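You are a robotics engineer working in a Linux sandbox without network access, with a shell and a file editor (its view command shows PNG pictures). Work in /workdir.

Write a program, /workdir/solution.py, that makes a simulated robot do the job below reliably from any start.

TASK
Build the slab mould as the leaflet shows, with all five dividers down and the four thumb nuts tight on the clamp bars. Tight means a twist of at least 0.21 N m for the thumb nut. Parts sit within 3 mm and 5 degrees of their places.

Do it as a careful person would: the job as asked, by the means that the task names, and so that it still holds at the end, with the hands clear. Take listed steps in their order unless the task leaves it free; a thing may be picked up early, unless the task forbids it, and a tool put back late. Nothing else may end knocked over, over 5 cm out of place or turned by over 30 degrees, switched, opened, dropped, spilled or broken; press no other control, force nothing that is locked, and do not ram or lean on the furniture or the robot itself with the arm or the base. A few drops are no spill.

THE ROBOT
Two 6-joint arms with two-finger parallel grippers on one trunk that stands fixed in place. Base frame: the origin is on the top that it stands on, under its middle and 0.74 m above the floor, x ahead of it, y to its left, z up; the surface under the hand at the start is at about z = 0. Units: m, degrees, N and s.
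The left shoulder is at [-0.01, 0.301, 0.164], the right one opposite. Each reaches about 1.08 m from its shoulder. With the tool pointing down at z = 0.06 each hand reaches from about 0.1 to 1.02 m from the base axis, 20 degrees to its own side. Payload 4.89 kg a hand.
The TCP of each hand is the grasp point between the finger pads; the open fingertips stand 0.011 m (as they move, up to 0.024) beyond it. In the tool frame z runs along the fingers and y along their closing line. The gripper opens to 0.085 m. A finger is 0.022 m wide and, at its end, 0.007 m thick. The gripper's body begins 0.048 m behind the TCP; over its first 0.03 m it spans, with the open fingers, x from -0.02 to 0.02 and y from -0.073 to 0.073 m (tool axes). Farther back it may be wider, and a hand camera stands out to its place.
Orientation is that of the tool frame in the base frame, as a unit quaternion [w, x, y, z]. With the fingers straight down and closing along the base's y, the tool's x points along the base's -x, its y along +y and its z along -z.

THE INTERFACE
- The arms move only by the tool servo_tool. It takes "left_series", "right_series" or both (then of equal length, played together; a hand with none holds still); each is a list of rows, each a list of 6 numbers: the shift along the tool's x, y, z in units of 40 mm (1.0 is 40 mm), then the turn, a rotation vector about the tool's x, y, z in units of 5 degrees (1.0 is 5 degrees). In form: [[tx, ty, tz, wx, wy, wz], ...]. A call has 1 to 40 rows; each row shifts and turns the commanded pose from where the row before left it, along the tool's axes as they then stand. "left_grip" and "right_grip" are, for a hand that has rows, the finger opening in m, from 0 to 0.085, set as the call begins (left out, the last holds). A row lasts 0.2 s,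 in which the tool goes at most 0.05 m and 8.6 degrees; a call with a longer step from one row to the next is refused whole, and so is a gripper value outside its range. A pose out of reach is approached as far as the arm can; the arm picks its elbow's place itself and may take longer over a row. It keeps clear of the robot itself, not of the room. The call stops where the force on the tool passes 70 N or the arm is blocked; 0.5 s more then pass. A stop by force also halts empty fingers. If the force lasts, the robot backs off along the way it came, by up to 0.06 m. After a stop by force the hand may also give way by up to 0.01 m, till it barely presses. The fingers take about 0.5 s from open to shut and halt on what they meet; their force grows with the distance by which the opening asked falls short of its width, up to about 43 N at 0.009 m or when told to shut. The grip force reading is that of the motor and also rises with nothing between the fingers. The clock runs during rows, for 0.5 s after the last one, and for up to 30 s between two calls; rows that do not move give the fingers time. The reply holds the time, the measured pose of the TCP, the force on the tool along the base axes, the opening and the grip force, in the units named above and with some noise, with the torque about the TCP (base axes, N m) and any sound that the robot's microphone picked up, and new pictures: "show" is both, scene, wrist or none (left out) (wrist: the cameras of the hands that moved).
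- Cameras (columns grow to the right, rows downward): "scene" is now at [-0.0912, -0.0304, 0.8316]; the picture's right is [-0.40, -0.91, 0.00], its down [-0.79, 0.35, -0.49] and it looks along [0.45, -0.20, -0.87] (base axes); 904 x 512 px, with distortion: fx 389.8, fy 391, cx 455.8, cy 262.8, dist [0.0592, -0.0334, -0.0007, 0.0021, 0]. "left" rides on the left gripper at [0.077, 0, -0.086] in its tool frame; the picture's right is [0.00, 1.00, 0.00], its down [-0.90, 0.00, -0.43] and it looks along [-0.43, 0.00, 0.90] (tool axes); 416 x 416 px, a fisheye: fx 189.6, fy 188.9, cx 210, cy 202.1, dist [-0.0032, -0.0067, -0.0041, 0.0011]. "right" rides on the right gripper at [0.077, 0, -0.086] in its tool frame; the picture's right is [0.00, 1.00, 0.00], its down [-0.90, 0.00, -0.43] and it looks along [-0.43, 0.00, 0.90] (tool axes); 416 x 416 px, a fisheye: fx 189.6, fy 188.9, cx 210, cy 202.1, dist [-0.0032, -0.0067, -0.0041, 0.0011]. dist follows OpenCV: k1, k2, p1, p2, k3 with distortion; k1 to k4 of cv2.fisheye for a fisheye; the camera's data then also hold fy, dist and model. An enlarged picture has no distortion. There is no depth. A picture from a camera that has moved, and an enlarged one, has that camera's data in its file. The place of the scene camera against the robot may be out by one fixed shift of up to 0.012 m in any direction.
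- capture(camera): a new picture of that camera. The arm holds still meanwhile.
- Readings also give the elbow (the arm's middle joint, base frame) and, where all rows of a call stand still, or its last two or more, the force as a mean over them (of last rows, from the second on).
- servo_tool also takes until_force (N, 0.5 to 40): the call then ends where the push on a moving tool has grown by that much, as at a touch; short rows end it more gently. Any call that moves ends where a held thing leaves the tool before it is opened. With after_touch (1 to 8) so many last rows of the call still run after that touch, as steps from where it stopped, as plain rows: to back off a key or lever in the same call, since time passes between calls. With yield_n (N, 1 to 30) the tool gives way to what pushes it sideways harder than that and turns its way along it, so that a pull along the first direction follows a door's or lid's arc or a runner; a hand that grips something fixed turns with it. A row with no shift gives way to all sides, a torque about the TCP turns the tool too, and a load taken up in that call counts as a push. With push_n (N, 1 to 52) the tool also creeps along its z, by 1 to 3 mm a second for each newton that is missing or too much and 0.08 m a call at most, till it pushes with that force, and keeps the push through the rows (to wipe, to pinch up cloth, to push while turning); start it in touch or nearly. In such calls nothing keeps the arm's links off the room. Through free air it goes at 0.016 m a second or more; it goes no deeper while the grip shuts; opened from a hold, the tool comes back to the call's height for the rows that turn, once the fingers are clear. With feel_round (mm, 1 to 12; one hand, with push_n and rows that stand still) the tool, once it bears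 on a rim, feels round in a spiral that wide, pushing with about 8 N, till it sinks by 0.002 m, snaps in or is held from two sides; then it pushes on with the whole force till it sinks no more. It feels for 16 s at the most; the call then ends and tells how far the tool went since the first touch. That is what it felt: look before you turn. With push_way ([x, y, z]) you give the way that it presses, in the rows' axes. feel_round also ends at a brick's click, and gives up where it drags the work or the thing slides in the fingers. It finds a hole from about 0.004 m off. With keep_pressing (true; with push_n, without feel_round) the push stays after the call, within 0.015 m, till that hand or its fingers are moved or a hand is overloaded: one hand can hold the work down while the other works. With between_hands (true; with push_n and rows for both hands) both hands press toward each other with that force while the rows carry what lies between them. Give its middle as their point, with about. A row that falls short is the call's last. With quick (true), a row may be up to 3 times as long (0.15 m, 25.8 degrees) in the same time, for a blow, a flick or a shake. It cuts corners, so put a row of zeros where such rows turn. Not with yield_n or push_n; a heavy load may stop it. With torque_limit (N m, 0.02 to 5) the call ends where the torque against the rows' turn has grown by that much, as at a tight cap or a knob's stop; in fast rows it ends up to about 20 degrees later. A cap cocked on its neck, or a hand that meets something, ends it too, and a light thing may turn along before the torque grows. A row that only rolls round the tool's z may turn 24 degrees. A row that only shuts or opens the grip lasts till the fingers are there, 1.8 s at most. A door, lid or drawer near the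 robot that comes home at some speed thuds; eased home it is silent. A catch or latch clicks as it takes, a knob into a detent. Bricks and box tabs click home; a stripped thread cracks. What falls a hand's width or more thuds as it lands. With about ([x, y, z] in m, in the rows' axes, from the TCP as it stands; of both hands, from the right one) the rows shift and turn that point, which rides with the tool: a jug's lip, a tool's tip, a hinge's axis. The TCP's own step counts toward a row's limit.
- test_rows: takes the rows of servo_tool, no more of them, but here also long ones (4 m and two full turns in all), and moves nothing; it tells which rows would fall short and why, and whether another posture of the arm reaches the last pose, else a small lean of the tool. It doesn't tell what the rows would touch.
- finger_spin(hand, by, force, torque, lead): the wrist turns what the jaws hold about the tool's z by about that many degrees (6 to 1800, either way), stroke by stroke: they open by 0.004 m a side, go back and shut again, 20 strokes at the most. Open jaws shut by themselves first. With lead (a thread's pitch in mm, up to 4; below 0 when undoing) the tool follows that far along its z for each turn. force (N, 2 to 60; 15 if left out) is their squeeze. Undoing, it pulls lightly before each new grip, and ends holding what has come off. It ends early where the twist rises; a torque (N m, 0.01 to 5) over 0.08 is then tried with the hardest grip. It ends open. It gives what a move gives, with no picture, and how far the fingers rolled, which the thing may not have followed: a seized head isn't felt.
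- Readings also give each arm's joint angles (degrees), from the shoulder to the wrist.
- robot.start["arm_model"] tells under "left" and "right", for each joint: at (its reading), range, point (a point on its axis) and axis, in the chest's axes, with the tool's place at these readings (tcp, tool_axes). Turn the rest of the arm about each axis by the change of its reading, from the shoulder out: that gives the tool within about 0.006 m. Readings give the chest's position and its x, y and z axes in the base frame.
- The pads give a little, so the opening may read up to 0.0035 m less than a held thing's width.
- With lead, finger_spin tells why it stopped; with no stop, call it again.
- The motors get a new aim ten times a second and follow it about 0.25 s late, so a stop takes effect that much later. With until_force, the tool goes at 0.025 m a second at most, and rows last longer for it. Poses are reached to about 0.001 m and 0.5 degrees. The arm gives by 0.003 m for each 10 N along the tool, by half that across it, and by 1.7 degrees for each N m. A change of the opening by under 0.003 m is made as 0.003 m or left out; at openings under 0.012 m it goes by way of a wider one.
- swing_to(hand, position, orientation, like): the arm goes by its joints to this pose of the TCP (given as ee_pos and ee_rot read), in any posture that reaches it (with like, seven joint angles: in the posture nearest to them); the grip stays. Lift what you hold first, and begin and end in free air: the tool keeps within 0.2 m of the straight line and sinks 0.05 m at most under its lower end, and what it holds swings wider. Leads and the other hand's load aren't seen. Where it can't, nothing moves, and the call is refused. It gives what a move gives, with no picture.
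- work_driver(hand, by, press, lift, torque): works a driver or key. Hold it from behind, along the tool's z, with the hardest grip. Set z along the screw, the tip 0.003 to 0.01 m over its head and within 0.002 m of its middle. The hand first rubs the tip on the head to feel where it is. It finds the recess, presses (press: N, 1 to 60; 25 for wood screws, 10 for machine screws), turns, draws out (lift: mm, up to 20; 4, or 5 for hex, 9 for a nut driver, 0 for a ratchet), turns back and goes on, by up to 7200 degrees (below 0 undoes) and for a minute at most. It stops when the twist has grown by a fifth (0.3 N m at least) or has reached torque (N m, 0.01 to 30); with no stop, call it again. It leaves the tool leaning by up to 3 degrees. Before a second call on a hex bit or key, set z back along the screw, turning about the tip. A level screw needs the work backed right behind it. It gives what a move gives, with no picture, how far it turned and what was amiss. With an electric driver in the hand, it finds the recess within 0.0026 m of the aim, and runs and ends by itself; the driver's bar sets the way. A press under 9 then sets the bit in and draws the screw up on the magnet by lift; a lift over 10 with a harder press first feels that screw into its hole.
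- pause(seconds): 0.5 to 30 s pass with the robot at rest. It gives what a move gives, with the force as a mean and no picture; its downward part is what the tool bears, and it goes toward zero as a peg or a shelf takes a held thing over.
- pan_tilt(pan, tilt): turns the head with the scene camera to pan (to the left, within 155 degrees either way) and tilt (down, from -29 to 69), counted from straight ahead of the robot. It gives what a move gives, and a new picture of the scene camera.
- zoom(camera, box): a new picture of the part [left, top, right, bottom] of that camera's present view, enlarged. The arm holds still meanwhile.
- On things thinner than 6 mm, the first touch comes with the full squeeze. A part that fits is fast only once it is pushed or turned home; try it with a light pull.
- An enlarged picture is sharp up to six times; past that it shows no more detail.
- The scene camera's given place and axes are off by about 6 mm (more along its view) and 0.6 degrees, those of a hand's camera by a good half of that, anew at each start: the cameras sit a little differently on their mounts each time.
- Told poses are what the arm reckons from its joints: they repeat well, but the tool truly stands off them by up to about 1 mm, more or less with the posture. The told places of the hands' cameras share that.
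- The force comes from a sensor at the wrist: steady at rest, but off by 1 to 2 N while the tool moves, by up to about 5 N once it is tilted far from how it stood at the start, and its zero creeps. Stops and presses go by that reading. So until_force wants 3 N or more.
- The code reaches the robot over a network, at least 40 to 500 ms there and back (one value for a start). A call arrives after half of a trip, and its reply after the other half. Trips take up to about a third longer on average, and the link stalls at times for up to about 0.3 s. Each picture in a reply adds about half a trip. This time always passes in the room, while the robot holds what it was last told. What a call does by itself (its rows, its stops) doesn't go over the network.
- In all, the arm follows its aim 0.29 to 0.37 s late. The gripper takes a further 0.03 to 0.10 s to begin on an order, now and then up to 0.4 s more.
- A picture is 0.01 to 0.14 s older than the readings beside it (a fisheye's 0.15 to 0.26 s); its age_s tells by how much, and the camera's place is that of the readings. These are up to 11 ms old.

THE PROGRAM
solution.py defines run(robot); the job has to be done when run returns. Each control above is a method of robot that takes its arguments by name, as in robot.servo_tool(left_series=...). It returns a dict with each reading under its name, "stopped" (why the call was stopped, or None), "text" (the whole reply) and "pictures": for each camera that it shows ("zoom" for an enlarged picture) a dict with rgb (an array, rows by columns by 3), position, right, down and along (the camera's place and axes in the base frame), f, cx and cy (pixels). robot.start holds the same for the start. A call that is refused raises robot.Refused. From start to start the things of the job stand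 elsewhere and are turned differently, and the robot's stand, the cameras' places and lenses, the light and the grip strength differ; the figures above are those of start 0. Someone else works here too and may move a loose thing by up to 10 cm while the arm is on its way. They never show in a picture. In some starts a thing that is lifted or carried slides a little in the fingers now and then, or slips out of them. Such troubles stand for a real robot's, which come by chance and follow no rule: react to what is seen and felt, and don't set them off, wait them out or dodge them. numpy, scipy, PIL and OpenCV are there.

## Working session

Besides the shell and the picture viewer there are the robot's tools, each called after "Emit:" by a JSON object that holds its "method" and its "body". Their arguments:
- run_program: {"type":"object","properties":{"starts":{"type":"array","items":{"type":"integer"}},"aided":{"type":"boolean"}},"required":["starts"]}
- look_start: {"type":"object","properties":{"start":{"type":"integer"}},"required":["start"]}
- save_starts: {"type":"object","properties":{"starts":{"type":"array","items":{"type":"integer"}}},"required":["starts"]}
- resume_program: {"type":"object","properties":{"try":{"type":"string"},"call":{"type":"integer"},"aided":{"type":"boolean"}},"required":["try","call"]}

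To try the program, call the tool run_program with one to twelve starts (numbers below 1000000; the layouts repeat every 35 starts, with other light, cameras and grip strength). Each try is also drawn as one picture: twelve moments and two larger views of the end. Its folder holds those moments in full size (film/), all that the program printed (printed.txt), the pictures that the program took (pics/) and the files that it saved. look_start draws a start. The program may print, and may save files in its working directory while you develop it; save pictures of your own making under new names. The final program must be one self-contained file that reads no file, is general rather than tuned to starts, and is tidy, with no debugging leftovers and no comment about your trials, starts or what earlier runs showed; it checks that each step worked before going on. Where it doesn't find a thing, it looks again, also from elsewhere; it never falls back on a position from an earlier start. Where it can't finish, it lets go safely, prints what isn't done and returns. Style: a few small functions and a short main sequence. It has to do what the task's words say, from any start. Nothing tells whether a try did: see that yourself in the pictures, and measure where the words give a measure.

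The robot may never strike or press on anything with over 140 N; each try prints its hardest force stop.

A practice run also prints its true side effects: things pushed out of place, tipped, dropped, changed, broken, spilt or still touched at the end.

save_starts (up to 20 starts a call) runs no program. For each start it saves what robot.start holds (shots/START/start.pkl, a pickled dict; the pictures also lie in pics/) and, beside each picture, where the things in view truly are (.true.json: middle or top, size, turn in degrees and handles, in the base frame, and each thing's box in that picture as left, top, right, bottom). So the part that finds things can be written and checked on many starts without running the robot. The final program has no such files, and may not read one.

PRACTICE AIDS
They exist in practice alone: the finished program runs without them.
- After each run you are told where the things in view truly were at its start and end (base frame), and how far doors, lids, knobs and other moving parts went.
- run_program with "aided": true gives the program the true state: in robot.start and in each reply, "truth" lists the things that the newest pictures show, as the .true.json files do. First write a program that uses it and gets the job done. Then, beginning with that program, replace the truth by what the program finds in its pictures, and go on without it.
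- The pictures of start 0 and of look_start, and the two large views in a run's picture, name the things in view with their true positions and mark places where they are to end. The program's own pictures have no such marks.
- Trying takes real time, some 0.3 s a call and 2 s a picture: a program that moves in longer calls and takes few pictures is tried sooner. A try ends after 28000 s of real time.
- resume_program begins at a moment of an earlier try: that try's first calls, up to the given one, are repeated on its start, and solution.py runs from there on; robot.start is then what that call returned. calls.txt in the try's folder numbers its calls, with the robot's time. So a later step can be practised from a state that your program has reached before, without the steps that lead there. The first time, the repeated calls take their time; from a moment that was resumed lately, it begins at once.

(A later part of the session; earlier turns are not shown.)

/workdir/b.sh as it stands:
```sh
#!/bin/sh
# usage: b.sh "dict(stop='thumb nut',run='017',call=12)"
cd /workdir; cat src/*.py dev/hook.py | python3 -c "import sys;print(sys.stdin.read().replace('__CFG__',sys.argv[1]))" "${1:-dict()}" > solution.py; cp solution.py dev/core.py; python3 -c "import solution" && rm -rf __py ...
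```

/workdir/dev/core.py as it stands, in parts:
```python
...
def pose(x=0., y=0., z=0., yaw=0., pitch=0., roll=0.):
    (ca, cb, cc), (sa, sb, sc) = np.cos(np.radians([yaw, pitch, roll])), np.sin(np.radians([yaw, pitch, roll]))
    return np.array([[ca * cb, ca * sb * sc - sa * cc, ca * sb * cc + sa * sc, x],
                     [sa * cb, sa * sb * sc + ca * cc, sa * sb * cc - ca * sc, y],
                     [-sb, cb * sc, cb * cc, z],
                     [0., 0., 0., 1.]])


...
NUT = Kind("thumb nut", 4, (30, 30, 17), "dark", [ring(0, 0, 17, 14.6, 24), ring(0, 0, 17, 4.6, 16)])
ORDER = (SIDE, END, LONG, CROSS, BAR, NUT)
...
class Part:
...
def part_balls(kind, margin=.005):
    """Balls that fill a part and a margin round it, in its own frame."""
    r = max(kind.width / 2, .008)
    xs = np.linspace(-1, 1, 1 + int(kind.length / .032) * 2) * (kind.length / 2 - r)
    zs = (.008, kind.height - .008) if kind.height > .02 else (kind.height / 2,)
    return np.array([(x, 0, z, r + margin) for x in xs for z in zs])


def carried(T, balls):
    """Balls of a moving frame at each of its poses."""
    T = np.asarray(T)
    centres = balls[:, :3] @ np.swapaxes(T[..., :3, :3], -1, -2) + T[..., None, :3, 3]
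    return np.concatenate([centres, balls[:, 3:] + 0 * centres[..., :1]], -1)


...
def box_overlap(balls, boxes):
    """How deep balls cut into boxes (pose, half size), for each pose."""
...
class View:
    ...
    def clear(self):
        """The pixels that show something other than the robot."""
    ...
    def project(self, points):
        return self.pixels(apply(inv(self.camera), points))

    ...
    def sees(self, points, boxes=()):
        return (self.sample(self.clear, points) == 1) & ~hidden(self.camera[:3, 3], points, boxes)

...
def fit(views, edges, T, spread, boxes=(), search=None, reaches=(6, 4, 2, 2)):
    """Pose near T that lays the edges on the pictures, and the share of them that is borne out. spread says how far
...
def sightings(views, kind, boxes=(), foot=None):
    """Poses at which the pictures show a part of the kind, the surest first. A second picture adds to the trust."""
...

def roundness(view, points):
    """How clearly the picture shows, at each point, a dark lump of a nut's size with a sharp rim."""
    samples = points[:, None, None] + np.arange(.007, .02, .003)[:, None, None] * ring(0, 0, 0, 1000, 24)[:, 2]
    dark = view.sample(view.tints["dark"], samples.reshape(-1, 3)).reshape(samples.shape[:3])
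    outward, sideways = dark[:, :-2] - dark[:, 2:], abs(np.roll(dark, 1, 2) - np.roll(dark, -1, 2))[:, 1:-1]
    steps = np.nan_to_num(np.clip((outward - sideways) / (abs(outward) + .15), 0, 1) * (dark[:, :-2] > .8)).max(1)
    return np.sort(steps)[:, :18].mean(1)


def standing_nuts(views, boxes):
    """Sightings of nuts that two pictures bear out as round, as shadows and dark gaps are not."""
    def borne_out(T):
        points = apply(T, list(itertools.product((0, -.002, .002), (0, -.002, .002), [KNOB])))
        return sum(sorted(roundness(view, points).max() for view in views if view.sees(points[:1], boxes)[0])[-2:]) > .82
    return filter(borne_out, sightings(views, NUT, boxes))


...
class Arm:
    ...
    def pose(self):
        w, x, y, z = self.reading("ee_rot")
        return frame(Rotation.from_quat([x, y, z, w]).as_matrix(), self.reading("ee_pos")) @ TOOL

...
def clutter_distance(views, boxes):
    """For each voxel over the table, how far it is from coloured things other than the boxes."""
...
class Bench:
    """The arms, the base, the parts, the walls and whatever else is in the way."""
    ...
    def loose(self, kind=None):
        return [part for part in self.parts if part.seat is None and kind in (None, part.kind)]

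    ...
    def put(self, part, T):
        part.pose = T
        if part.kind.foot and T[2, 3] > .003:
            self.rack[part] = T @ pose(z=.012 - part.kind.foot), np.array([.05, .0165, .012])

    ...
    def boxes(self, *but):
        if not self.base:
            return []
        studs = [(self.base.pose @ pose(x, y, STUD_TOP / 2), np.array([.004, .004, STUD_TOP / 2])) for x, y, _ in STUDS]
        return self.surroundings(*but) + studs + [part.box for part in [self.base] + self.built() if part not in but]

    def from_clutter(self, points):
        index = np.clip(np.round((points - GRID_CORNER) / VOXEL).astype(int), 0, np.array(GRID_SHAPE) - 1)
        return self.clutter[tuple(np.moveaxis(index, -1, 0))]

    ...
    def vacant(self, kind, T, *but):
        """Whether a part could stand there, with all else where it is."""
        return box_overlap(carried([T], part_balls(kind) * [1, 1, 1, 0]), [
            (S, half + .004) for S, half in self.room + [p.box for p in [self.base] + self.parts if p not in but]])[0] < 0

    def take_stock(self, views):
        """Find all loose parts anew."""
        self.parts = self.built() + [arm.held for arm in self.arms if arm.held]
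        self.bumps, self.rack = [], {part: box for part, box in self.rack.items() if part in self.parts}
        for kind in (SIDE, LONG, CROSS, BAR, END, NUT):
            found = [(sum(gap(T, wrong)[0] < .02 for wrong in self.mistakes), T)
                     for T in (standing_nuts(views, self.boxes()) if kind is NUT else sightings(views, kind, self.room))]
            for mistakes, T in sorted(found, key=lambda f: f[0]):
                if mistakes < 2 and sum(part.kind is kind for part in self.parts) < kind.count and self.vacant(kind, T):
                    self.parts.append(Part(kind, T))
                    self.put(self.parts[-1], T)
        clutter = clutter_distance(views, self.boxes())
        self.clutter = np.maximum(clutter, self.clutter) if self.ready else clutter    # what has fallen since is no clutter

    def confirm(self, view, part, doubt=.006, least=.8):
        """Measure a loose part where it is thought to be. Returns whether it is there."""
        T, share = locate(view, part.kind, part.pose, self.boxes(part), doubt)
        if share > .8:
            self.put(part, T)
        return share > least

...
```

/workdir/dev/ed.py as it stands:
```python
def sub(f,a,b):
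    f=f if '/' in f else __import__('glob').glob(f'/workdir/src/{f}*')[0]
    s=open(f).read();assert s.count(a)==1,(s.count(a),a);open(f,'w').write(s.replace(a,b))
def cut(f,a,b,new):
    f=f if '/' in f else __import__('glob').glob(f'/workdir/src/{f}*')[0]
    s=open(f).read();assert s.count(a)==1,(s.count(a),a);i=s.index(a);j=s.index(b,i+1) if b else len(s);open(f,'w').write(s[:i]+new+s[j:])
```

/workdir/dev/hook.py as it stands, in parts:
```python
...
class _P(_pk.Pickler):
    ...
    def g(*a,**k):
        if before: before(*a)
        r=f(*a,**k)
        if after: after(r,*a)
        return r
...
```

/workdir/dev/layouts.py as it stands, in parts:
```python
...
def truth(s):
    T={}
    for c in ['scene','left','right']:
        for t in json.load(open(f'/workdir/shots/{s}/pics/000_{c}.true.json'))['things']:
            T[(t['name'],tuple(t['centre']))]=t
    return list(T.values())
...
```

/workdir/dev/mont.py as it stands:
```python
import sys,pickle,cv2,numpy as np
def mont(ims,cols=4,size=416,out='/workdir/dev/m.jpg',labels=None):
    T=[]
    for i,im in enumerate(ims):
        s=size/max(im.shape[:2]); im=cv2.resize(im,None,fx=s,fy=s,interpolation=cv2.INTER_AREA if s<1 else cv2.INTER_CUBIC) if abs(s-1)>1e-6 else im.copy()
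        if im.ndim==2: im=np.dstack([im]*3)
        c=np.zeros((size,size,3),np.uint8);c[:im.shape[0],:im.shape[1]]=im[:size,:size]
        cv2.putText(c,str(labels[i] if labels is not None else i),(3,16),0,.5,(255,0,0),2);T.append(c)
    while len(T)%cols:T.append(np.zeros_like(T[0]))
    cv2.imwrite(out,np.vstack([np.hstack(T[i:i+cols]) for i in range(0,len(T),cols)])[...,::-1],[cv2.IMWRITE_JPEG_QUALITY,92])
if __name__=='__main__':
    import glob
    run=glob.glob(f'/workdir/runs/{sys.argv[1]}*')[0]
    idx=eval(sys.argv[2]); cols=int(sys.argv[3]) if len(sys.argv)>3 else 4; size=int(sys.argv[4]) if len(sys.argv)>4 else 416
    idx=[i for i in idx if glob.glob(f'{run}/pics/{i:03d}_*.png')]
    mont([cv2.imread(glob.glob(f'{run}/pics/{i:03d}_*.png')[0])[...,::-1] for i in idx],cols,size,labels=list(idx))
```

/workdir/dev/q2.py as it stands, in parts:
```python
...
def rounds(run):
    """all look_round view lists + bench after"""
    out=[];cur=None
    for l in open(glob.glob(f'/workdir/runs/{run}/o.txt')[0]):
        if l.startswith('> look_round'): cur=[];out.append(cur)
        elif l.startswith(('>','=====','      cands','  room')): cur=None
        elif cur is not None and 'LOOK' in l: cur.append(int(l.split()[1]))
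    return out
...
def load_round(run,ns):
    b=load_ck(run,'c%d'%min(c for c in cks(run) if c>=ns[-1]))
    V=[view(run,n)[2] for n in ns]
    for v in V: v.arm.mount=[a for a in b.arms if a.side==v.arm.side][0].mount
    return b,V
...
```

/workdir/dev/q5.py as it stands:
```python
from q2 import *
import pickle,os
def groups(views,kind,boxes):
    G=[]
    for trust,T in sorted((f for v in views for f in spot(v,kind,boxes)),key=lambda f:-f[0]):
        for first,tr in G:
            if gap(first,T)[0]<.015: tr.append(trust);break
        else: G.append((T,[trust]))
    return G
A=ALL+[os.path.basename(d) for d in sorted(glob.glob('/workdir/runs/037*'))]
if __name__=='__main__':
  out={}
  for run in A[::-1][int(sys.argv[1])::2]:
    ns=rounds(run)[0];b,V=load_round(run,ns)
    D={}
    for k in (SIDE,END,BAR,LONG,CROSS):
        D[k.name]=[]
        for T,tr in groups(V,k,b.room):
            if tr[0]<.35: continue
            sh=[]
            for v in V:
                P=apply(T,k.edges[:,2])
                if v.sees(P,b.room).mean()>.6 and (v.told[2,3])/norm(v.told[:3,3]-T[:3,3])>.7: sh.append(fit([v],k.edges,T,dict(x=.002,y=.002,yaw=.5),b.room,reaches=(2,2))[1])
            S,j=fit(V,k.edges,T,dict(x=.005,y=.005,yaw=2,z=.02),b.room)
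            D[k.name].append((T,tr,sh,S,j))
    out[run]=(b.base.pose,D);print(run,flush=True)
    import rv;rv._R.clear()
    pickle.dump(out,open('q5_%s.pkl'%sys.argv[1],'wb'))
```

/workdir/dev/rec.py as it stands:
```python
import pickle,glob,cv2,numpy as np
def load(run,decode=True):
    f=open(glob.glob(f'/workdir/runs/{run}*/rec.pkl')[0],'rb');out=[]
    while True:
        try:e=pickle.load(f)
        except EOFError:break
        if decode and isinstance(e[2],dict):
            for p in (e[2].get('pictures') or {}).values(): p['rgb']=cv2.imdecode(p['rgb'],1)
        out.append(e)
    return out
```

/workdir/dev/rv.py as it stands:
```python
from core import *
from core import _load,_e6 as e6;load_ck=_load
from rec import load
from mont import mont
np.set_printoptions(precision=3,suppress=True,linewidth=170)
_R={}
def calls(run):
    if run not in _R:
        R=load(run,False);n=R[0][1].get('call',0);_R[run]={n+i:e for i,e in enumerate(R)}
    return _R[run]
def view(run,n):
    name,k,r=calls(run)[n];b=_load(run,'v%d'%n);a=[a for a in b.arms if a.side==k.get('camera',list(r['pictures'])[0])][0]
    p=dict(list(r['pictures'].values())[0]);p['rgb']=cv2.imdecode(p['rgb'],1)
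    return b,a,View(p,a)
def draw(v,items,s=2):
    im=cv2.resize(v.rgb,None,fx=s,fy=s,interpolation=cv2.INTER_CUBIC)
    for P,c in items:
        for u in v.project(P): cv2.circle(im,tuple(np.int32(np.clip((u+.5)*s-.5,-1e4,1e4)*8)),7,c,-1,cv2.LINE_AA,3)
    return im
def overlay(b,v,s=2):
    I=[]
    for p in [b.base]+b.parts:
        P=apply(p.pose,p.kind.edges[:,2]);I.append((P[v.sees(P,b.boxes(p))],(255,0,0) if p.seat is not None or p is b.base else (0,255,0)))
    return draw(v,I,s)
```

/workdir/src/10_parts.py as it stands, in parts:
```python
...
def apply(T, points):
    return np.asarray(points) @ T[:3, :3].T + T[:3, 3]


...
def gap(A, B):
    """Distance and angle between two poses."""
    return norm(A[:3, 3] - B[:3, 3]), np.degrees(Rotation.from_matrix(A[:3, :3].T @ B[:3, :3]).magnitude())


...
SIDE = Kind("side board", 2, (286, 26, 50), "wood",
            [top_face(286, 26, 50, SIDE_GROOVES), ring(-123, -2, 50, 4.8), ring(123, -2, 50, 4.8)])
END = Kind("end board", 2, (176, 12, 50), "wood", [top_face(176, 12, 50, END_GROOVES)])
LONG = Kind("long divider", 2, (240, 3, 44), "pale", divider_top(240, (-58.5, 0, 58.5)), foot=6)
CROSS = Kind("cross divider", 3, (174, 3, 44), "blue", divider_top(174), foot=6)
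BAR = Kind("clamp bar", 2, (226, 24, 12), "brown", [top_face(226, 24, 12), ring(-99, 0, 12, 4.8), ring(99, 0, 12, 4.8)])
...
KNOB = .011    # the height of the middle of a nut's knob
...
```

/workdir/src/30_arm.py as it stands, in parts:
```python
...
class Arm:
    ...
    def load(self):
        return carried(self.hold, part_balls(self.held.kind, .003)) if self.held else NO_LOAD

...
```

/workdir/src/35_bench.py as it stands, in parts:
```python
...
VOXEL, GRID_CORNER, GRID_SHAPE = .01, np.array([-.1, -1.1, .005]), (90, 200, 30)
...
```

```bash
cd /workdir/dev; cat > q6.py <<'EOF'
from rv import *
import pickle
from layouts import truth
D={**pickle.load(open('q5_0.pkl','rb')),**pickle.load(open('q5_1.pkl','rb'))}
for kind in (SIDE,END,BAR,LONG,CROSS):
    print('=====',kind.name);TT=[]
    for run,(B,G) in sorted(D.items()):
        s=int(run.split('start')[1])%35;AT=truth(s);tr=[t for t in AT if t['name']==kind.name];hit=set();o=[]
        for T,ts,sh,S,j in sorted(G[kind.name],key=lambda g:-g[1][0]):
            d=[norm(T[:2,3]-t['centre'][:2]) for t in tr];i=int(np.argmin(d));sh=sorted(sh)[::-1]
            desc='%.2f/%.2f j%.2f z%.0f'%(ts[0],sum(ts[1:2]),j,(S-T)[2,3]*1e3)
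            if d[i]<.015:
                if i not in hit: TT.append((ts[0],j,(S-T)[2,3]*1e3))
                if i not in hit and (ts[0]<.6 or j<.7): o.append('T '+desc)
                hit.add(i)
            elif ts[0]>.45 and gap(T,B)[0]<.62:
                n=min(AT,key=lambda t:norm(T[:2,3]-t['centre'][:2]));dd=norm(T[:2,3]-n['centre'][:2])
                if n['name']!=kind.name and not(n['name'][:2] in('sl','si') and dd<.12) or dd>.08: o.append('F '+desc+' (%s %.0f, r%.0f)'%(n['name'][:4],dd*1e3,gap(T,B)[0]*1e3))
        o+=['MISS %s'%t['centre'][:2] for i,t in enumerate(tr) if i not in hit]
        if o: print(run[:3],run[9:],' | '.join(o))
    print(np.percentile(TT,[0,5,50,95,100],axis=0).T)
EOF
python3 q6.py
```

```text
===== side board
025 8 F 0.48/0.00 j0.55 z-6 (thum 225, r580)
026 5 F 0.52/0.00 j0.67 z-4 (clam 24, r411)
036 45 F 0.47/0.00 j0.52 z-4 (thum 209, r614) | F 0.46/0.00 j0.55 z-9 (thum 179, r583)
037 102 F 0.49/0.00 j0.66 z-5 (corn 104, r606)
037 61 T 0.57/0.50 j0.96 z-1
037 69 F 0.49/0.00 j0.53 z-8 (thum 147, r550)
037 80 F 0.53/0.00 j0.52 z-7 (thum 195, r599)
[[ 0.567  0.913  0.966  0.988  0.993]
 [ 0.915  0.935  0.971  0.992  0.995]
 [-1.871 -0.655  0.105  1.21   1.67 ]]
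===== end board
024 11 F 0.70/0.58 j0.39 z2 (side 116, r159) | F 0.57/0.00 j0.39 z1 (side 91, r149) | F 0.54/0.00 j0.59 z-7 (end  162, r561) | F 0.53/0.00 j0.56 z1 (end  147, r553) | F 0.52/0.00 j0.60 z-6 (end  184, r585) | F 0.52/0.00 j0.41 z-1 (thum 117, r141) | F 0.49/0.00 j0.56 z-8 (clam 12, r384) | F 0.47/0.00 j0.45 z-1 (long 107, r147)
024 4 F 0.66/0.00 j0.44 z-0 (thum 54, r162) | F 0.64/0.55 j0.38 z-3 (thum 70, r148) | F 0.63/0.56 j0.40 z-2 (side 83, r153) | F 0.61/0.00 j0.68 z2 (end  180, r552) | F 0.59/0.00 j0.47 z-0 (thum 109, r156) | F 0.56/0.00 j0.62 z-2 (end  221, r590) | F 0.51/0.00 j0.61 z-7 (end  194, r548) | F 0.50/0.00 j0.65 z-4 (end  235, r597) | F 0.50/0.00 j0.62 z6 (end  158, r519) | F 0.50/0.00 j0.49 z8 (long 79, r141) | F 0.49/0.47 j0.74 z-22 (end  181, r548)
025 8 F 0.58/0.51 j0.67 z-11 (end  195, r568) | F 0.50/0.00 j0.56 z-6 (end  160, r512) | F 0.50/0.00 j0.63 z3 (thum 222, r589) | F 0.47/0.00 j0.74 z-10 (end  169, r532)
026 12 F 0.67/0.59 j0.42 z2 (side 81, r152) | F 0.66/0.00 j0.51 z2 (side 103, r149) | F 0.57/0.00 j0.62 z-4 (thum 126, r582) | F 0.57/0.00 j0.71 z-2 (thum 145, r592) | F 0.52/0.49 j0.59 z-2 (thum 145, r619) | F 0.50/0.46 j0.60 z3 (long 46, r149) | F 0.48/0.00 j0.53 z2 (long 62, r135)
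026 2 F 0.60/0.00 j0.76 z6 (end  182, r532) | F 0.52/0.00 j0.64 z-7 (end  224, r565) | F 0.51/0.00 j0.62 z-3 (end  209, r543) | F 0.51/0.00 j0.62 z2 (long 36, r171) | F 0.51/0.46 j0.73 z-25 (end  180, r544) | F 0.49/0.00 j0.65 z1 (long 41, r174)
026 27 F 0.67/0.55 j0.63 z-5 (side 153, r539) | F 0.61/0.43 j0.60 z-8 (side 175, r544) | F 0.60/0.00 j0.34 z-2 (long 130, r175) | F 0.58/0.00 j0.47 z4 (side 106, r184) | F 0.56/0.00 j0.73 z5 (side 161, r555) | F 0.56/0.00 j0.41 z-5 (thum 117, r171) | F 0.55/0.00 j0.49 z-7 (long 119, r163) | F 0.54/0.00 j0.36 z4 (long 90, r184) | F 0.51/0.00 j0.44 z-0 (side 100, r175) | F 0.49/0.00 j0.61 z5 (side 207, r583)
026 5 F 0.61/0.37 j0.77 z-12 (thum 236, r537) | F 0.60/0.47 j0.73 z-7 (side 219, r530) | F 0.58/0.45 j0.69 z-10 (thum 220, r522) | F 0.56/0.00 j0.56 z4 (long 53, r169) | F 0.53/0.00 j0.56 z0 (long 79, r162) | F 0.52/0.46 j0.80 z-2 (clam 30, r395) | F 0.52/0.00 j0.74 z-11 (side 242, r570)
027 13 F 0.57/0.49 j0.64 z5 (thum 138, r554) | F 0.53/0.00 j0.66 z-1 (thum 141, r579) | F 0.52/0.00 j0.67 z1 (thum 119, r557) | F 0.51/0.00 j0.54 z3 (long 16, r175) | F 0.46/0.00 j0.62 z0 (long 33, r174)
027 16 F 0.67/0.53 j0.47 z5 (long 76, r140) | F 0.67/0.40 j0.50 z-1 (side 82, r153) | F 0.64/0.56 j0.33 z1 (long 123, r137) | F 0.55/0.00 j0.49 z0 (long 80, r141) | F 0.52/0.51 j0.84 z-28 (end  189, r535) | F 0.51/0.00 j0.61 z4 (end  238, r575) | F 0.47/0.37 j0.48 z-5 (side 106, r148) | F 0.46/0.00 j0.37 z-0 (long 112, r127)
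027 22 F 0.63/0.52 j0.46 z1 (long 83, r143) | F 0.61/0.00 j0.41 z3 (long 71, r133) | F 0.58/0.00 j0.43 z4 (long 68, r148) | F 0.58/0.39 j0.42 z3 (long 72, r149) | F 0.56/0.00 j0.67 z4 (thum 137, r543) | F 0.54/0.49 j0.55 z-4 (side 99, r147) | F 0.50/0.00 j0.59 z-9 (thum 125, r558) | F 0.45/0.00 j0.61 z-5 (thum 142, r577)
027 7 F 0.65/0.00 j0.74 z-13 (end  174, r557) | F 0.64/0.41 j0.71 z4 (end  177, r546) | F 0.63/0.00 j0.61 z-3 (long 56, r166) | F 0.61/0.57 j0.61 z-3 (long 61, r176) | F 0.56/0.00 j0.72 z0 (thum 197, r553) | F 0.52/0.00 j0.73 z-7 (end  152, r530)
034 20 F 0.68/0.66 j0.77 z-9 (end  184, r547) | F 0.68/0.64 j0.71 z-6 (end  204, r545) | F 0.64/0.00 j0.47 z1 (side 107, r185) | F 0.56/0.00 j0.57 z-2 (long 53, r161) | F 0.56/0.00 j0.70 z-7 (end  212, r559) | F 0.51/0.45 j0.48 z-5 (side 105, r168) | F 0.49/0.00 j0.54 z-3 (long 59, r174)
034 32 F 0.63/0.61 j0.37 z2 (side 123, r158) | F 0.53/0.00 j0.52 z-13 (corn 61, r529) | F 0.53/0.44 j0.61 z-3 (corn 47, r544) | F 0.52/0.00 j0.65 z4 (corn 106, r599) | F 0.50/0.00 j0.80 z-28 (corn 64, r559) | F 0.50/0.00 j0.54 z-1 (corn 41, r543) | F 0.49/0.00 j0.59 z-1 (corn 106, r609) | F 0.49/0.00 j0.51 z0 (side 136, r220) | F 0.47/0.00 j0.63 z-8 (corn 51, r537)
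036 36 F 0.66/0.00 j0.35 z5 (long 92, r149) | F 0.61/0.00 j0.48 z5 (long 87, r142) | F 0.61/0.49 j0.63 z-7 (thum 186, r519) | F 0.59/0.00 j0.57 z-5 (thum 208, r526) | F 0.51/0.00 j0.74 z-6 (thum 159, r499) | F 0.50/0.00 j0.59 z-3 (thum 228, r552) | F 0.49/0.00 j0.77 z-26 (thum 170, r503) | F 0.48/0.00 j0.56 z-14 (thum 183, r250) | F 0.48/0.28 j0.56 z-2 (thum 188, r501)
036 38 F 0.63/0.41 j0.61 z-0 (thum 138, r568) | F 0.58/0.53 j0.80 z-14 (thum 119, r573) | F 0.55/0.00 j0.71 z-9 (thum 123, r539) | F 0.51/0.00 j0.55 z-7 (thum 108, r247) | F 0.50/0.45 j0.59 z-1 (long 29, r167)
036 41 F 0.63/0.00 j0.49 z-1 (thum 136, r575) | F 0.59/0.55 j0.53 z-4 (long 37, r155) | F 0.46/0.00 j0.53 z-2 (thum 146, r580)
036 45 F 0.55/0.00 j0.68 z-9 (thum 174, r578) | F 0.52/0.00 j0.62 z-5 (thum 188, r592) | F 0.52/0.00 j0.67 z-7 (thum 133, r531) | F 0.50/0.00 j0.73 z-10 (thum 156, r554) | F 0.49/0.47 j0.63 z-8 (thum 146, r549)
036 67 F 0.65/0.63 j0.40 z1 (side 119, r158) | F 0.52/0.00 j0.60 z4 (corn 63, r561) | F 0.52/0.00 j0.46 z2 (side 137, r223) | F 0.52/0.38 j0.57 z-1 (corn 106, r610) | F 0.50/0.00 j0.59 z-4 (corn 64, r567) | F 0.50/0.00 j0.56 z1 (corn 41, r544) | F 0.48/0.00 j0.52 z-2 (corn 80, r584) | F 0.46/0.00 j0.62 z4 (corn 101, r595) | F 0.46/0.00 j0.43 z2 (side 97, r152)
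037 102 F 0.69/0.65 j0.63 z-15 (side 122, r151) | F 0.59/0.00 j0.67 z-6 (corn 42, r539) | F 0.56/0.00 j0.59 z-2 (corn 41, r544) | F 0.55/0.47 j0.81 z-29 (corn 63, r558) | F 0.53/0.00 j0.59 z4 (corn 83, r587) | F 0.53/0.00 j0.65 z1 (corn 101, r604) | F 0.50/0.00 j0.79 z-8 (corn 59, r541) | F 0.47/0.00 j0.55 z2 (side 137, r220)
037 44 F 0.58/0.00 j0.54 z-1 (side 103, r188) | F 0.58/0.00 j0.55 z-3 (thum 172, r561) | F 0.56/0.51 j0.65 z-7 (thum 195, r557) | F 0.54/0.00 j0.72 z-3 (long 31, r192) | F 0.53/0.51 j0.45 z-1 (side 99, r174) | F 0.52/0.00 j0.71 z-6 (end  201, r555) | F 0.51/0.00 j0.77 z-2 (long 24, r206) | F 0.50/0.00 j0.52 z-7 (long 35, r160) | F 0.50/0.00 j0.58 z4 (clam 30, r392) | F 0.49/0.00 j0.55 z6 (long 24, r177) | F 0.49/0.00 j0.58 z4 (thum 197, r602) | F 0.48/0.00 j0.59 z-1 (thum 177, r576)
037 49 F 0.67/0.00 j0.30 z8 (side 136, r158) | F 0.66/0.00 j0.45 z2 (long 65, r144) | F 0.64/0.00 j0.30 z5 (side 132, r144) | F 0.64/0.00 j0.43 z2 (long 58, r138) | F 0.63/0.50 j0.35 z5 (side 81, r150) | F 0.57/0.00 j0.58 z0 (thum 206, r580) | F 0.52/0.00 j0.60 z-5 (thum 218, r581) | F 0.47/0.00 j0.43 z3 (long 60, r134)
037 50 F 0.66/0.00 j0.42 z2 (side 98, r154) | F 0.64/0.00 j0.69 z1 (thum 172, r563) | F 0.62/0.49 j0.62 z-7 (thum 169, r569) | F 0.51/0.00 j0.70 z-13 (thum 159, r541) | F 0.51/0.00 j0.41 z6 (long 99, r143) | F 0.48/0.00 j0.53 z3 (long 57, r142) | F 0.46/0.00 j0.54 z-21 (slab 165, r164) | F 0.46/0.00 j0.48 z-3 (side 89, r135)
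037 56 F 0.65/0.00 j0.70 z0 (end  157, r577) | F 0.59/0.58 j0.60 z12 (long 62, r154) | F 0.59/0.00 j0.50 z-9 (side 107, r148) | F 0.53/0.00 j0.60 z-4 (thum 154, r584) | F 0.52/0.00 j0.77 z9 (end  169, r596) | F 0.52/0.00 j0.55 z-5 (side 85, r149) | F 0.47/0.00 j0.53 z-4 (side 85, r139) | F 0.45/0.42 j0.79 z0 (long 36, r224)
037 58 F 0.60/0.51 j0.72 z-3 (end  169, r545) | F 0.53/0.53 j0.75 z6 (long 15, r178) | F 0.52/0.00 j0.59 z-0 (side 91, r179) | F 0.52/0.00 j0.62 z-0 (thum 188, r564) | F 0.52/0.50 j0.78 z-5 (end  177, r546) | F 0.51/0.00 j0.46 z-1 (side 109, r170) | F 0.51/0.00 j0.66 z-0 (thum 215, r591)
037 61 F 0.70/0.41 j0.61 z-1 (end  168, r574) | F 0.61/0.51 j0.53 z-6 (thum 25, r180) | F 0.46/0.00 j0.52 z-17 (thum 61, r170) | F 0.45/0.00 j0.62 z-6 (end  171, r565)
037 69 F 0.70/0.46 j0.69 z-4 (thum 127, r520) | F 0.58/0.57 j0.76 z-6 (thum 119, r521) | F 0.57/0.00 j0.77 z-8 (thum 134, r536) | F 0.49/0.00 j0.75 z-3 (thum 159, r563) | F 0.47/0.00 j0.57 z-10 (thum 174, r569) | F 0.46/0.00 j0.65 z7 (thum 192, r592)
037 70 F 0.64/0.41 j0.72 z-0 (thum 214, r550) | F 0.63/0.00 j0.68 z-5 (thum 226, r558) | F 0.60/0.49 j0.54 z-4 (long 57, r175) | F 0.60/0.00 j0.68 z2 (thum 238, r573) | F 0.58/0.55 j0.64 z1 (thum 202, r543) | F 0.56/0.00 j0.47 z3 (slab 129, r129) | F 0.53/0.00 j0.52 z-3 (long 34, r176) | F 0.52/0.00 j0.64 z3 (thum 237, r578) | F 0.51/0.00 j0.64 z3 (thum 184, r521) | F 0.46/0.00 j0.60 z-6 (side 190, r208)
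037 80 F 0.69/0.49 j0.72 z-5 (thum 152, r556) | F 0.56/0.55 j0.78 z-6 (thum 154, r552) | F 0.49/0.00 j0.61 z-11 (thum 199, r604) | F 0.47/0.00 j0.61 z1 (thum 129, r250)
[[ 0.695  0.944  0.979  0.995  0.997]
 [ 0.902  0.924  0.98   0.994  1.   ]
 [-1.413 -1.255  0.101  1.684  2.83 ]]
===== clamp bar
025 8 F 0.52/0.38 j0.55 z1 (end  15, r400)
026 27 F 0.50/0.47 j0.55 z3 (end  15, r395)
026 5 F 0.55/0.50 j0.71 z-1 (end  23, r386)
027 22 F 0.46/0.38 j0.52 z-1 (end  22, r322)
034 32 MISS [0.249, -0.888]
036 45 MISS [0.189, -0.911]
036 67 MISS [0.249, -0.888]
037 102 MISS [0.249, -0.888]
037 49 F 0.47/0.00 j0.57 z0 (end  7, r393) | F 0.46/0.00 j0.60 z0 (end  19, r338)
037 50 F 0.45/0.00 j0.62 z4 (end  27, r340)
037 58 F 0.46/0.43 j0.51 z-2 (end  8, r394)
037 61 MISS [0.276, -0.858] | MISS [0.297, -0.927]
037 69 T 0.50/0.00 j0.96 z1 | F 0.47/0.43 j0.45 z-3 (end  21, r300)
037 70 F 0.54/0.37 j0.54 z5 (end  22, r351) | F 0.53/0.45 j0.65 z3 (end  22, r345)
037 80 MISS [0.189, -0.911]
[[ 0.496  0.656  0.885  0.95   0.985]
 [ 0.813  0.862  0.951  0.98   0.986]
 [-4.208 -3.172 -0.422  1.966  3.485]]
===== long divider
024 11 F 0.52/0.00 j0.98 z-45 (thum 136, r224) | F 0.51/0.00 j0.98 z-45 (thum 173, r212) | F 0.51/0.00 j0.98 z-47 (thum 95, r218) | F 0.47/0.43 j0.79 z-1 (end  33, r348)
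024 4 F 0.52/0.51 j0.99 z-44 (slab 228, r228) | F 0.50/0.00 j0.76 z-30 (end  210, r580) | F 0.49/0.48 j0.81 z-0 (end  33, r323) | F 0.48/0.00 j0.98 z-45 (slab 216, r216)
025 8 F 0.53/0.00 j0.85 z-41 (thum 68, r110) | F 0.51/0.00 j0.82 z-0 (end  32, r283) | F 0.49/0.00 j0.73 z-4 (thum 81, r219) | F 0.48/0.00 j0.75 z-0 (end  34, r286)
026 12 F 0.56/0.00 j0.98 z-35 (thum 127, r139) | F 0.51/0.50 j0.98 z-47 (thum 177, r267) | F 0.51/0.00 j0.99 z-36 (thum 113, r152) | F 0.49/0.45 j0.77 z2 (end  32, r400)
026 2 F 0.54/0.51 j0.92 z-50 (thum 51, r217) | F 0.53/0.50 j0.86 z-23 (thum 61, r201) | F 0.48/0.00 j0.68 z-6 (end  218, r575) | F 0.45/0.00 j0.33 z-7 (long 87, r126)
026 27 F 0.57/0.00 j0.84 z0 (end  31, r409) | F 0.55/0.51 j0.83 z0 (end  33, r389) | F 0.54/0.00 j0.96 z-50 (slab 148, r148) | F 0.50/0.00 j0.93 z-50 (slab 162, r162) | F 0.50/0.49 j0.74 z-1 (end  30, r335) | F 0.45/0.30 j0.70 z0 (side 132, r523)
026 5 F 0.51/0.00 j0.96 z-34 (thum 67, r115) | F 0.49/0.48 j0.67 z0 (end  35, r288) | F 0.49/0.00 j0.93 z-43 (thum 117, r207) | F 0.48/0.00 j0.98 z-44 (thum 56, r220)
027 13 F 0.48/0.00 j0.65 z-9 (thum 165, r588)
027 16 F 0.52/0.00 j0.99 z-46 (thum 187, r211) | F 0.51/0.00 j0.98 z-36 (slab 129, r130) | F 0.47/0.00 j0.78 z0 (end  33, r348) | F 0.47/0.42 j0.76 z0 (end  6, r320) | F 0.46/0.45 j0.80 z1 (end  26, r307)
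027 22 F 0.55/0.00 j0.95 z-34 (slab 143, r142) | F 0.50/0.00 j0.98 z-45 (long 204, r231) | F 0.50/0.44 j0.78 z-1 (end  7, r301)
027 7 F 0.52/0.00 j0.88 z-43 (thum 173, r199) | F 0.50/0.00 j0.77 z-13 (end  189, r571) | F 0.47/0.00 j0.81 z-0 (end  31, r336) | F 0.46/0.00 j0.96 z-45 (slab 187, r187)
034 20 F 0.55/0.00 j0.98 z-42 (slab 171, r172) | F 0.53/0.00 j0.89 z-43 (thum 164, r217) | F 0.52/0.00 j0.65 z5 (end  215, r582) | F 0.52/0.51 j0.87 z0 (end  32, r332)
034 32 F 0.58/0.00 j0.61 z-25 (slab 200, r200) | F 0.52/0.00 j0.98 z-46 (slab 227, r227) | F 0.50/0.00 j0.63 z-1 (corn 79, r578)
036 36 F 0.56/0.00 j0.77 z-1 (end  33, r318) | F 0.52/0.42 j0.79 z-1 (end  33, r274) | F 0.51/0.49 j0.97 z-36 (slab 136, r136)
036 38 F 0.56/0.00 j0.66 z-15 (thum 164, r201) | F 0.55/0.40 j0.82 z2 (end  33, r329) | F 0.53/0.00 j0.98 z-45 (thum 188, r207) | F 0.46/0.45 j0.69 z3 (end  31, r354)
036 41 F 0.55/0.00 j0.98 z-34 (slab 139, r140) | F 0.54/0.48 j0.93 z-47 (slab 202, r202) | F 0.53/0.00 j0.95 z-35 (slab 144, r145) | F 0.51/0.00 j0.95 z-36 (slab 137, r137)
036 45 F 0.53/0.00 j0.97 z-46 (slab 150, r150) | F 0.48/0.00 j0.96 z-45 (slab 133, r133)
036 67 F 0.55/0.00 j0.53 z-12 (slab 199, r198) | F 0.51/0.00 j0.92 z-46 (side 196, r201)
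037 102 F 0.57/0.00 j0.65 z-1 (corn 83, r582) | F 0.52/0.00 j0.73 z2 (end  9, r325) | F 0.46/0.45 j0.71 z2 (end  33, r318) | F 0.45/0.00 j0.58 z-3 (corn 82, r585)
037 44 F 0.51/0.00 j0.79 z-1 (end  34, r341)
037 49 F 0.53/0.00 j0.59 z-10 (side 202, r249) | F 0.51/0.00 j0.96 z-46 (side 206, r234) | F 0.46/0.00 j0.79 z-1 (end  37, r320)
037 50 F 0.56/0.54 j0.97 z-37 (slab 139, r139) | F 0.52/0.00 j0.98 z-45 (thum 130, r267) | F 0.51/0.00 j0.67 z-10 (slab 161, r160) | F 0.51/0.00 j0.95 z-35 (slab 136, r137) | F 0.51/0.00 j0.95 z-38 (slab 144, r143) | F 0.49/0.43 j0.85 z1 (end  35, r335)
037 56 F 0.51/0.50 j0.88 z-52 (thum 150, r227) | F 0.50/0.00 j0.82 z-28 (thum 195, r211) | F 0.49/0.00 j0.82 z-18 (slab 218, r220) | F 0.46/0.00 j0.67 z4 (thum 51, r288)
037 58 F 0.55/0.00 j0.95 z-33 (slab 111, r112) | F 0.53/0.00 j0.47 z-26 (side 107, r140) | F 0.52/0.00 j0.92 z-47 (slab 166, r166) | F 0.50/0.00 j0.88 z-36 (slab 124, r124)
037 69 F 0.53/0.00 j0.99 z-34 (slab 135, r135) | F 0.51/0.50 j0.77 z1 (end  30, r289)
037 70 F 0.57/0.00 j0.95 z-47 (long 191, r228) | F 0.55/0.54 j0.97 z-48 (long 182, r238) | F 0.54/0.00 j0.95 z-45 (long 176, r221) | F 0.51/0.00 j0.96 z-47 (long 189, r208) | F 0.51/0.00 j0.47 z-12 (slab 183, r183) | F 0.50/0.00 j0.60 z-22 (slab 212, r212)
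037 80 F 0.54/0.00 j0.98 z-31 (slab 112, r112) | F 0.52/0.00 j0.97 z-45 (slab 154, r154) | F 0.52/0.00 j0.98 z-42 (slab 149, r148) | F 0.51/0.41 j0.80 z-0 (end  34, r328) | F 0.50/0.00 j0.97 z-45 (slab 149, r148) | F 0.49/0.00 j0.97 z-45 (slab 133, r132) | F 0.49/0.00 j0.66 z8 (thum 173, r577)
[[ 0.605  0.617  0.877  0.955  0.98 ]
 [ 0.83   0.891  0.98   1.     1.   ]
 [-4.735 -3.04   0.067  4.226  5.627]]
===== cross divider
026 5 F 0.50/0.00 j0.96 z1 (long 6, r256)
034 32 T 0.60/0.00 j1.00 z-2
036 45 T 0.59/0.57 j1.00 z-2
036 67 T 0.56/0.52 j0.91 z-4 | T 0.55/0.54 j0.99 z-4 | T 0.50/0.00 j0.99 z-5
037 102 T 0.57/0.00 j0.99 z1 | MISS [0.211, -0.768]
037 58 F 0.58/0.00 j0.93 z2 (long 5, r225)
037 61 T 0.57/0.00 j0.99 z-1 | T 0.51/0.00 j0.98 z2 | T 0.50/0.00 j0.99 z2
[[ 0.497  0.559  0.93   0.974  0.994]
 [ 0.747  0.821  0.958  1.     1.   ]
 [-5.173 -2.083  2.194  5.992  7.765]]
```

```bash
cd /workdir/dev; cat > p5.py <<'EOF'
from ed import *
sub('25','''def roundness(view''','''def standing_boards(views, kind, room, boxes):
    """Sightings of boards, bars or dividers on whose outline and height all pictures agree."""
    def borne_out(T):
        S, share = fit(views, kind.edges, T, dict(x=.005, y=.005, z=.02, yaw=2), boxes)
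        return share > (.85 if kind.tint == "wood" else .75) and abs(S - T)[2, 3] < .01
    return filter(borne_out, sightings(views, kind, room))


def roundness(view''')
cut('35','''        for kind in (SIDE, LONG, CROSS, BAR, END, NUT):''','''    def confirm(''','''        for kind in ORDER:
            if sum(part.kind is kind for part in self.parts) < kind.count:
                self.enter(kind, standing_nuts(views, self.boxes()) if kind is NUT
                           else standing_boards(views, kind, self.room, self.boxes()))
        clutter = clutter_distance(views, self.boxes())
        self.clutter = np.maximum(clutter, self.clutter) if self.ready else clutter    # what has fallen since is no clutter

''')
sub('35','''    def take_stock(''','''    def enter(self, kind, found):
        """Add the missing parts of a kind from its sightings, those last that have proved wrong before."""
        found = [(sum(gap(T, wrong)[0] < .02 for wrong in self.mistakes), T) for T in found]
        for mistakes, T in sorted(found, key=lambda f: f[0]):
            if mistakes < 2 and sum(part.kind is kind for part in self.parts) < kind.count and self.vacant(kind, T):
                self.parts.append(Part(kind, T))
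                self.put(self.parts[-1], T)

    def take_stock(''')
EOF
python3 p5.py; cd ..; ./b.sh; cd dev; cat > q7.py <<'EOF'
from q5 import *
import core,time
D={**pickle.load(open('q5_0.pkl','rb')),**pickle.load(open('q5_1.pkl','rb'))}
S0=core.sightings
for run in A[::-1][int(sys.argv[1])::2]:
    ns=rounds(run)[0];b,V=load_round(run,ns);s=int(run.split('start')[1])%35;AT=truth(s)+[dict(name='thumb nut',centre=[.672,-.781])]*(s==32)
    G=D[run][1];b.parts=[];b.ready=False;b.mistakes=[];b.rack={};b.base.pose=pose(*[t for t in AT if 'base' in t['name']][0]['centre'][:2],0,[t for t in AT if 'base' in t['name']][0]['yaw'])
    for a in b.arms:a.held=None
    NS=[]
    def sg(views,kind,boxes=(),foot=None):
        if kind is NUT:
            b.clutter=clutter_distance(views,b.boxes());return S0(views,kind,boxes)
        return [g[0] for g in sorted(G[kind.name],key=lambda g:-g[1][0]-.3*sum(g[1][1:2])) if g[1][0]>.38]
    core.sightings=sg;en=Bench.enter;o=[]
    def enter(self,kind,found):
        found=list(found);tr=[t['centre'][:2] for t in AT if t['name']==kind.name]
        for T in found:
            d=min(norm(T[:2,3]-t) for t in tr)
            if kind is NUT: o.append('%s%.0f'%('n' if d<.015 else 'FN(r%.0f)'%(gap(T,b.base.pose)[0]*1e3),b.from_clutter(T[:3,3]+[0,0,.01])*1e3))
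        en(self,kind,found)
        for T in found:
            if kind is not NUT and b.vacant(kind,T): o.append('spare %s r%.0f'%(kind.name[:4],gap(T,b.base.pose)[0]*1e3))
        for p in b.loose(kind):
            d=min(norm(p.pose[:2,3]-t) for t in tr)
            if d>.008: o.append('FALSE %s %.0f'%(kind.name[:4],d*1e3))
        if len(b.loose(kind))<kind.count: o.append('MISS '+kind.name[:4])
    Bench.enter=enter;t=time.time();Bench.take_stock.__closure__ and None
    import io,contextlib
    with contextlib.redirect_stdout(io.StringIO()): b.take_stock(V)
    Bench.enter=en;print(run[:3],run[9:],*o,flush=True)
    import rv;rv._R.clear()
EOF
export OMP_NUM_THREADS=1 OPENBLAS_NUM_THREADS=1; python3 q7.py 0 > q7_0.log 2>&1 & python3 q7.py 1 > q7_1.log 2>&1; wait; cat q7_?.log
```

```text
037 80 MISS clam n71 n205 n751 n842 FN(r1006)45
037 69 spare long r312 n57 n94 n813 n931
037 58 spare cros r225 n829 n102 n264 n888 FN(r318)770 FN(r190)640 FN(r168)634
037 50 n714 n100 n250 n843 FN(r261)712 FN(r293)743 FN(r283)751 FN(r245)710 FN(r236)682 FN(r247)711
037 44 FALSE cros 9 n837 n726 n177 n126 FN(r312)777
036 67 MISS clam n104 n136 n826 FN(r1005)45 FALSE thum 650
036 41 MISS cros n64 n262 n192 n285
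036 36 n701 n50 n783 n326 FN(r197)303
034 20 spare long r243 n797 n861 n276 n228 FN(r240)666
027 22 n940 n823 n40 n72 FN(r289)750 FN(r321)780 FN(r224)680
027 13 spare end  r816 n691 n71 n813 n219
026 27 n226 n765 n872 n122 FN(r1005)42
026 12 n390 n64 n859 n40 FN(r185)622
024 4 n290 n163 n818 n952 FN(r1004)54
037 70 n130 n835 n199 n888 FN(r329)783 FN(r303)754
037 61 MISS clam n105 n293 n834 n846 FN(r1016)59 FALSE thum 10
037 56 FALSE long 8 FALSE cros 8 FALSE clam 9 n242 n743 n109 FN(r264)750 FN(r276)744 FN(r306)790 FN(r347)814 n754 FALSE thum 234
037 49 n789 n763 n141 n172 FN(r231)710 FN(r197)680 FN(r216)693
037 102 MISS cros MISS clam n104 n135 n816 FN(r1004)45 FALSE thum 650
036 45 MISS clam n71 n198 n751 n842 FN(r1008)45
036 38 n763 n253 n834 n81
034 32 MISS clam n102 n128 n825 FN(r1004)51 FALSE thum 648
027 7 spare long r229 n720 n161 n794 n191 FN(r307)770
027 16 n143 n772 n205 n832 FN(r275)721 FN(r244)660 FN(r993)51
026 5 n150 n502 n869 n816 FN(r256)687 FN(r264)700 FN(r287)719 FN(r197)280
026 2 n614 n175 n155 n773 FN(r326)780
025 8 n477 n216 n175 n796
024 11 n702 n326 n262 n777 FN(r242)692
```

```bash
cd /workdir/dev; python3 - <<'EOF'
s=open('q7.py').read()
s=s.replace("            b.clutter=clutter_distance(views,b.boxes());return S0(views,kind,boxes)","""            for T,ts in groups(views,kind,boxes):
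                if ts[0]<.4 or not b.vacant(NUT,T): continue
                points = apply(T, list(itertools.product((0, -.002, .002), (0, -.002, .002), [KNOB])))
                vs=sorted([v for v in views if v.sees(points[:1],boxes)[0]],key=lambda v:norm(v.told[:3,3]-T[:3,3]))
                rs=[roundness(v,points).max() for v in vs]
                if sum(sorted(rs)[-2:])<.7: continue
                S,j=fit(vs[:4],NUT.edges,T,dict(x=.005,y=.005,z=.02),boxes)
                d=min(norm(T[:2,3]-t['centre'][:2]) for t in AT if t['name']=='thumb nut')
                ims=[cv2.getRectSubPix(v.rgb,(40,40),tuple(map(float,v.project(points[0])))) for v in vs[:3]]
                NS.append(dict(run=run,T=T,ts=ts,rs=rs,S=S,j=j,d=d,ims=ims,r=gap(T,b.base.pose)[0],near=-box_overlap(carried([T],part_balls(NUT)*[1,1,1,0]),boxes)[0]))
            OUT.extend(NS);pickle.dump(OUT,open('q8_%s.pkl'%sys.argv[1],'wb'))
            return []""").replace("S0=core.sightings","S0=core.sightings;OUT=[];core.clutter_distance=lambda *a:np.ones(GRID_SHAPE)")
open('q8.py','w').write(s)
EOF
export OMP_NUM_THREADS=1 OPENBLAS_NUM_THREADS=1; python3 q8.py 0 > q7_0.log 2>&1 & python3 q8.py 1 > q7_1.log 2>&1; wait; cat > q9.py <<'EOF'
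from rv import *
import pickle
N=pickle.load(open('q8_0.pkl','rb'))+pickle.load(open('q8_1.pkl','rb'))
f=lambda e:[e['ts'][0],sum(e['ts'][1:2]),sum(sorted(e['rs'])[-2:]),np.mean(e['rs'][:3]),e['j'],(e['S']-e['T'])[2,3]*1e3,min(e['near'],.1)*1e3,len(e['rs'])]
T=[e for e in N if e['d']<.015];F=[e for e in N if e['d']>=.015 and f(e)[2]>.82 and e['ts'][0]>.45]
print(len(T),len(F));print(np.percentile([f(e) for e in T],[0,2,5,50,95,100],axis=0).round(2))
for G in ([e for e in F if e['r']<.6],[e for e in F if e['r']>.6]): print(len(G));print(np.percentile([f(e) for e in G],[0,5,50,95,100],axis=0).round(2))
F.sort(key=lambda e:e['r']);mont([e['ims'][0] for e in F[:44]]+[e['ims'][0] for e in T[:4]],12,100,labels=['%.0f'%(e['r']*1e3) for e in F[:44]]+['T']*4)
EOF
python3 q9.py
```

```text
109 43
[[  0.69   0.     1.     0.41   0.68  -9.46  35.04   2.  ]
 [  0.73   0.     1.05   0.43   0.75  -8.7   36.35   3.  ]
 [  0.82   0.     1.24   0.51   0.8   -7.71  40.56   3.4 ]
 [  0.95   0.88   1.46   0.68   0.95  -1.67 100.     9.  ]
 [  0.99   0.97   1.52   0.75   0.99   1.33 100.    11.  ]
 [  1.     0.98   1.56   0.77   1.     3.34 100.    12.  ]]
34
[[ 0.53  0.    0.83  0.23  0.5  -9.63  5.9   2.  ]
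 [ 0.62  0.    0.83  0.24  0.52 -7.66  6.24  2.  ]
 [ 0.74  0.64  0.93  0.38  0.63 -2.76 10.76  3.  ]
 [ 0.85  0.81  1.21  0.55  0.78  8.01 14.71  6.7 ]
 [ 0.92  0.86  1.32  0.61  0.8  16.05 15.82 11.  ]]
9
[[  0.45   0.     0.88   0.2    0.62 -16.04 100.     4.  ]
 [  0.46   0.     0.9    0.22   0.63 -14.79 100.     4.4 ]
 [  0.55   0.     0.99   0.41   0.68  -9.55 100.     6.  ]
 [  0.62   0.31   1.09   0.48   0.76  -7.42 100.     6.  ]
 [  0.62   0.52   1.1    0.49   0.77  -6.77 100.     6.  ]]
```

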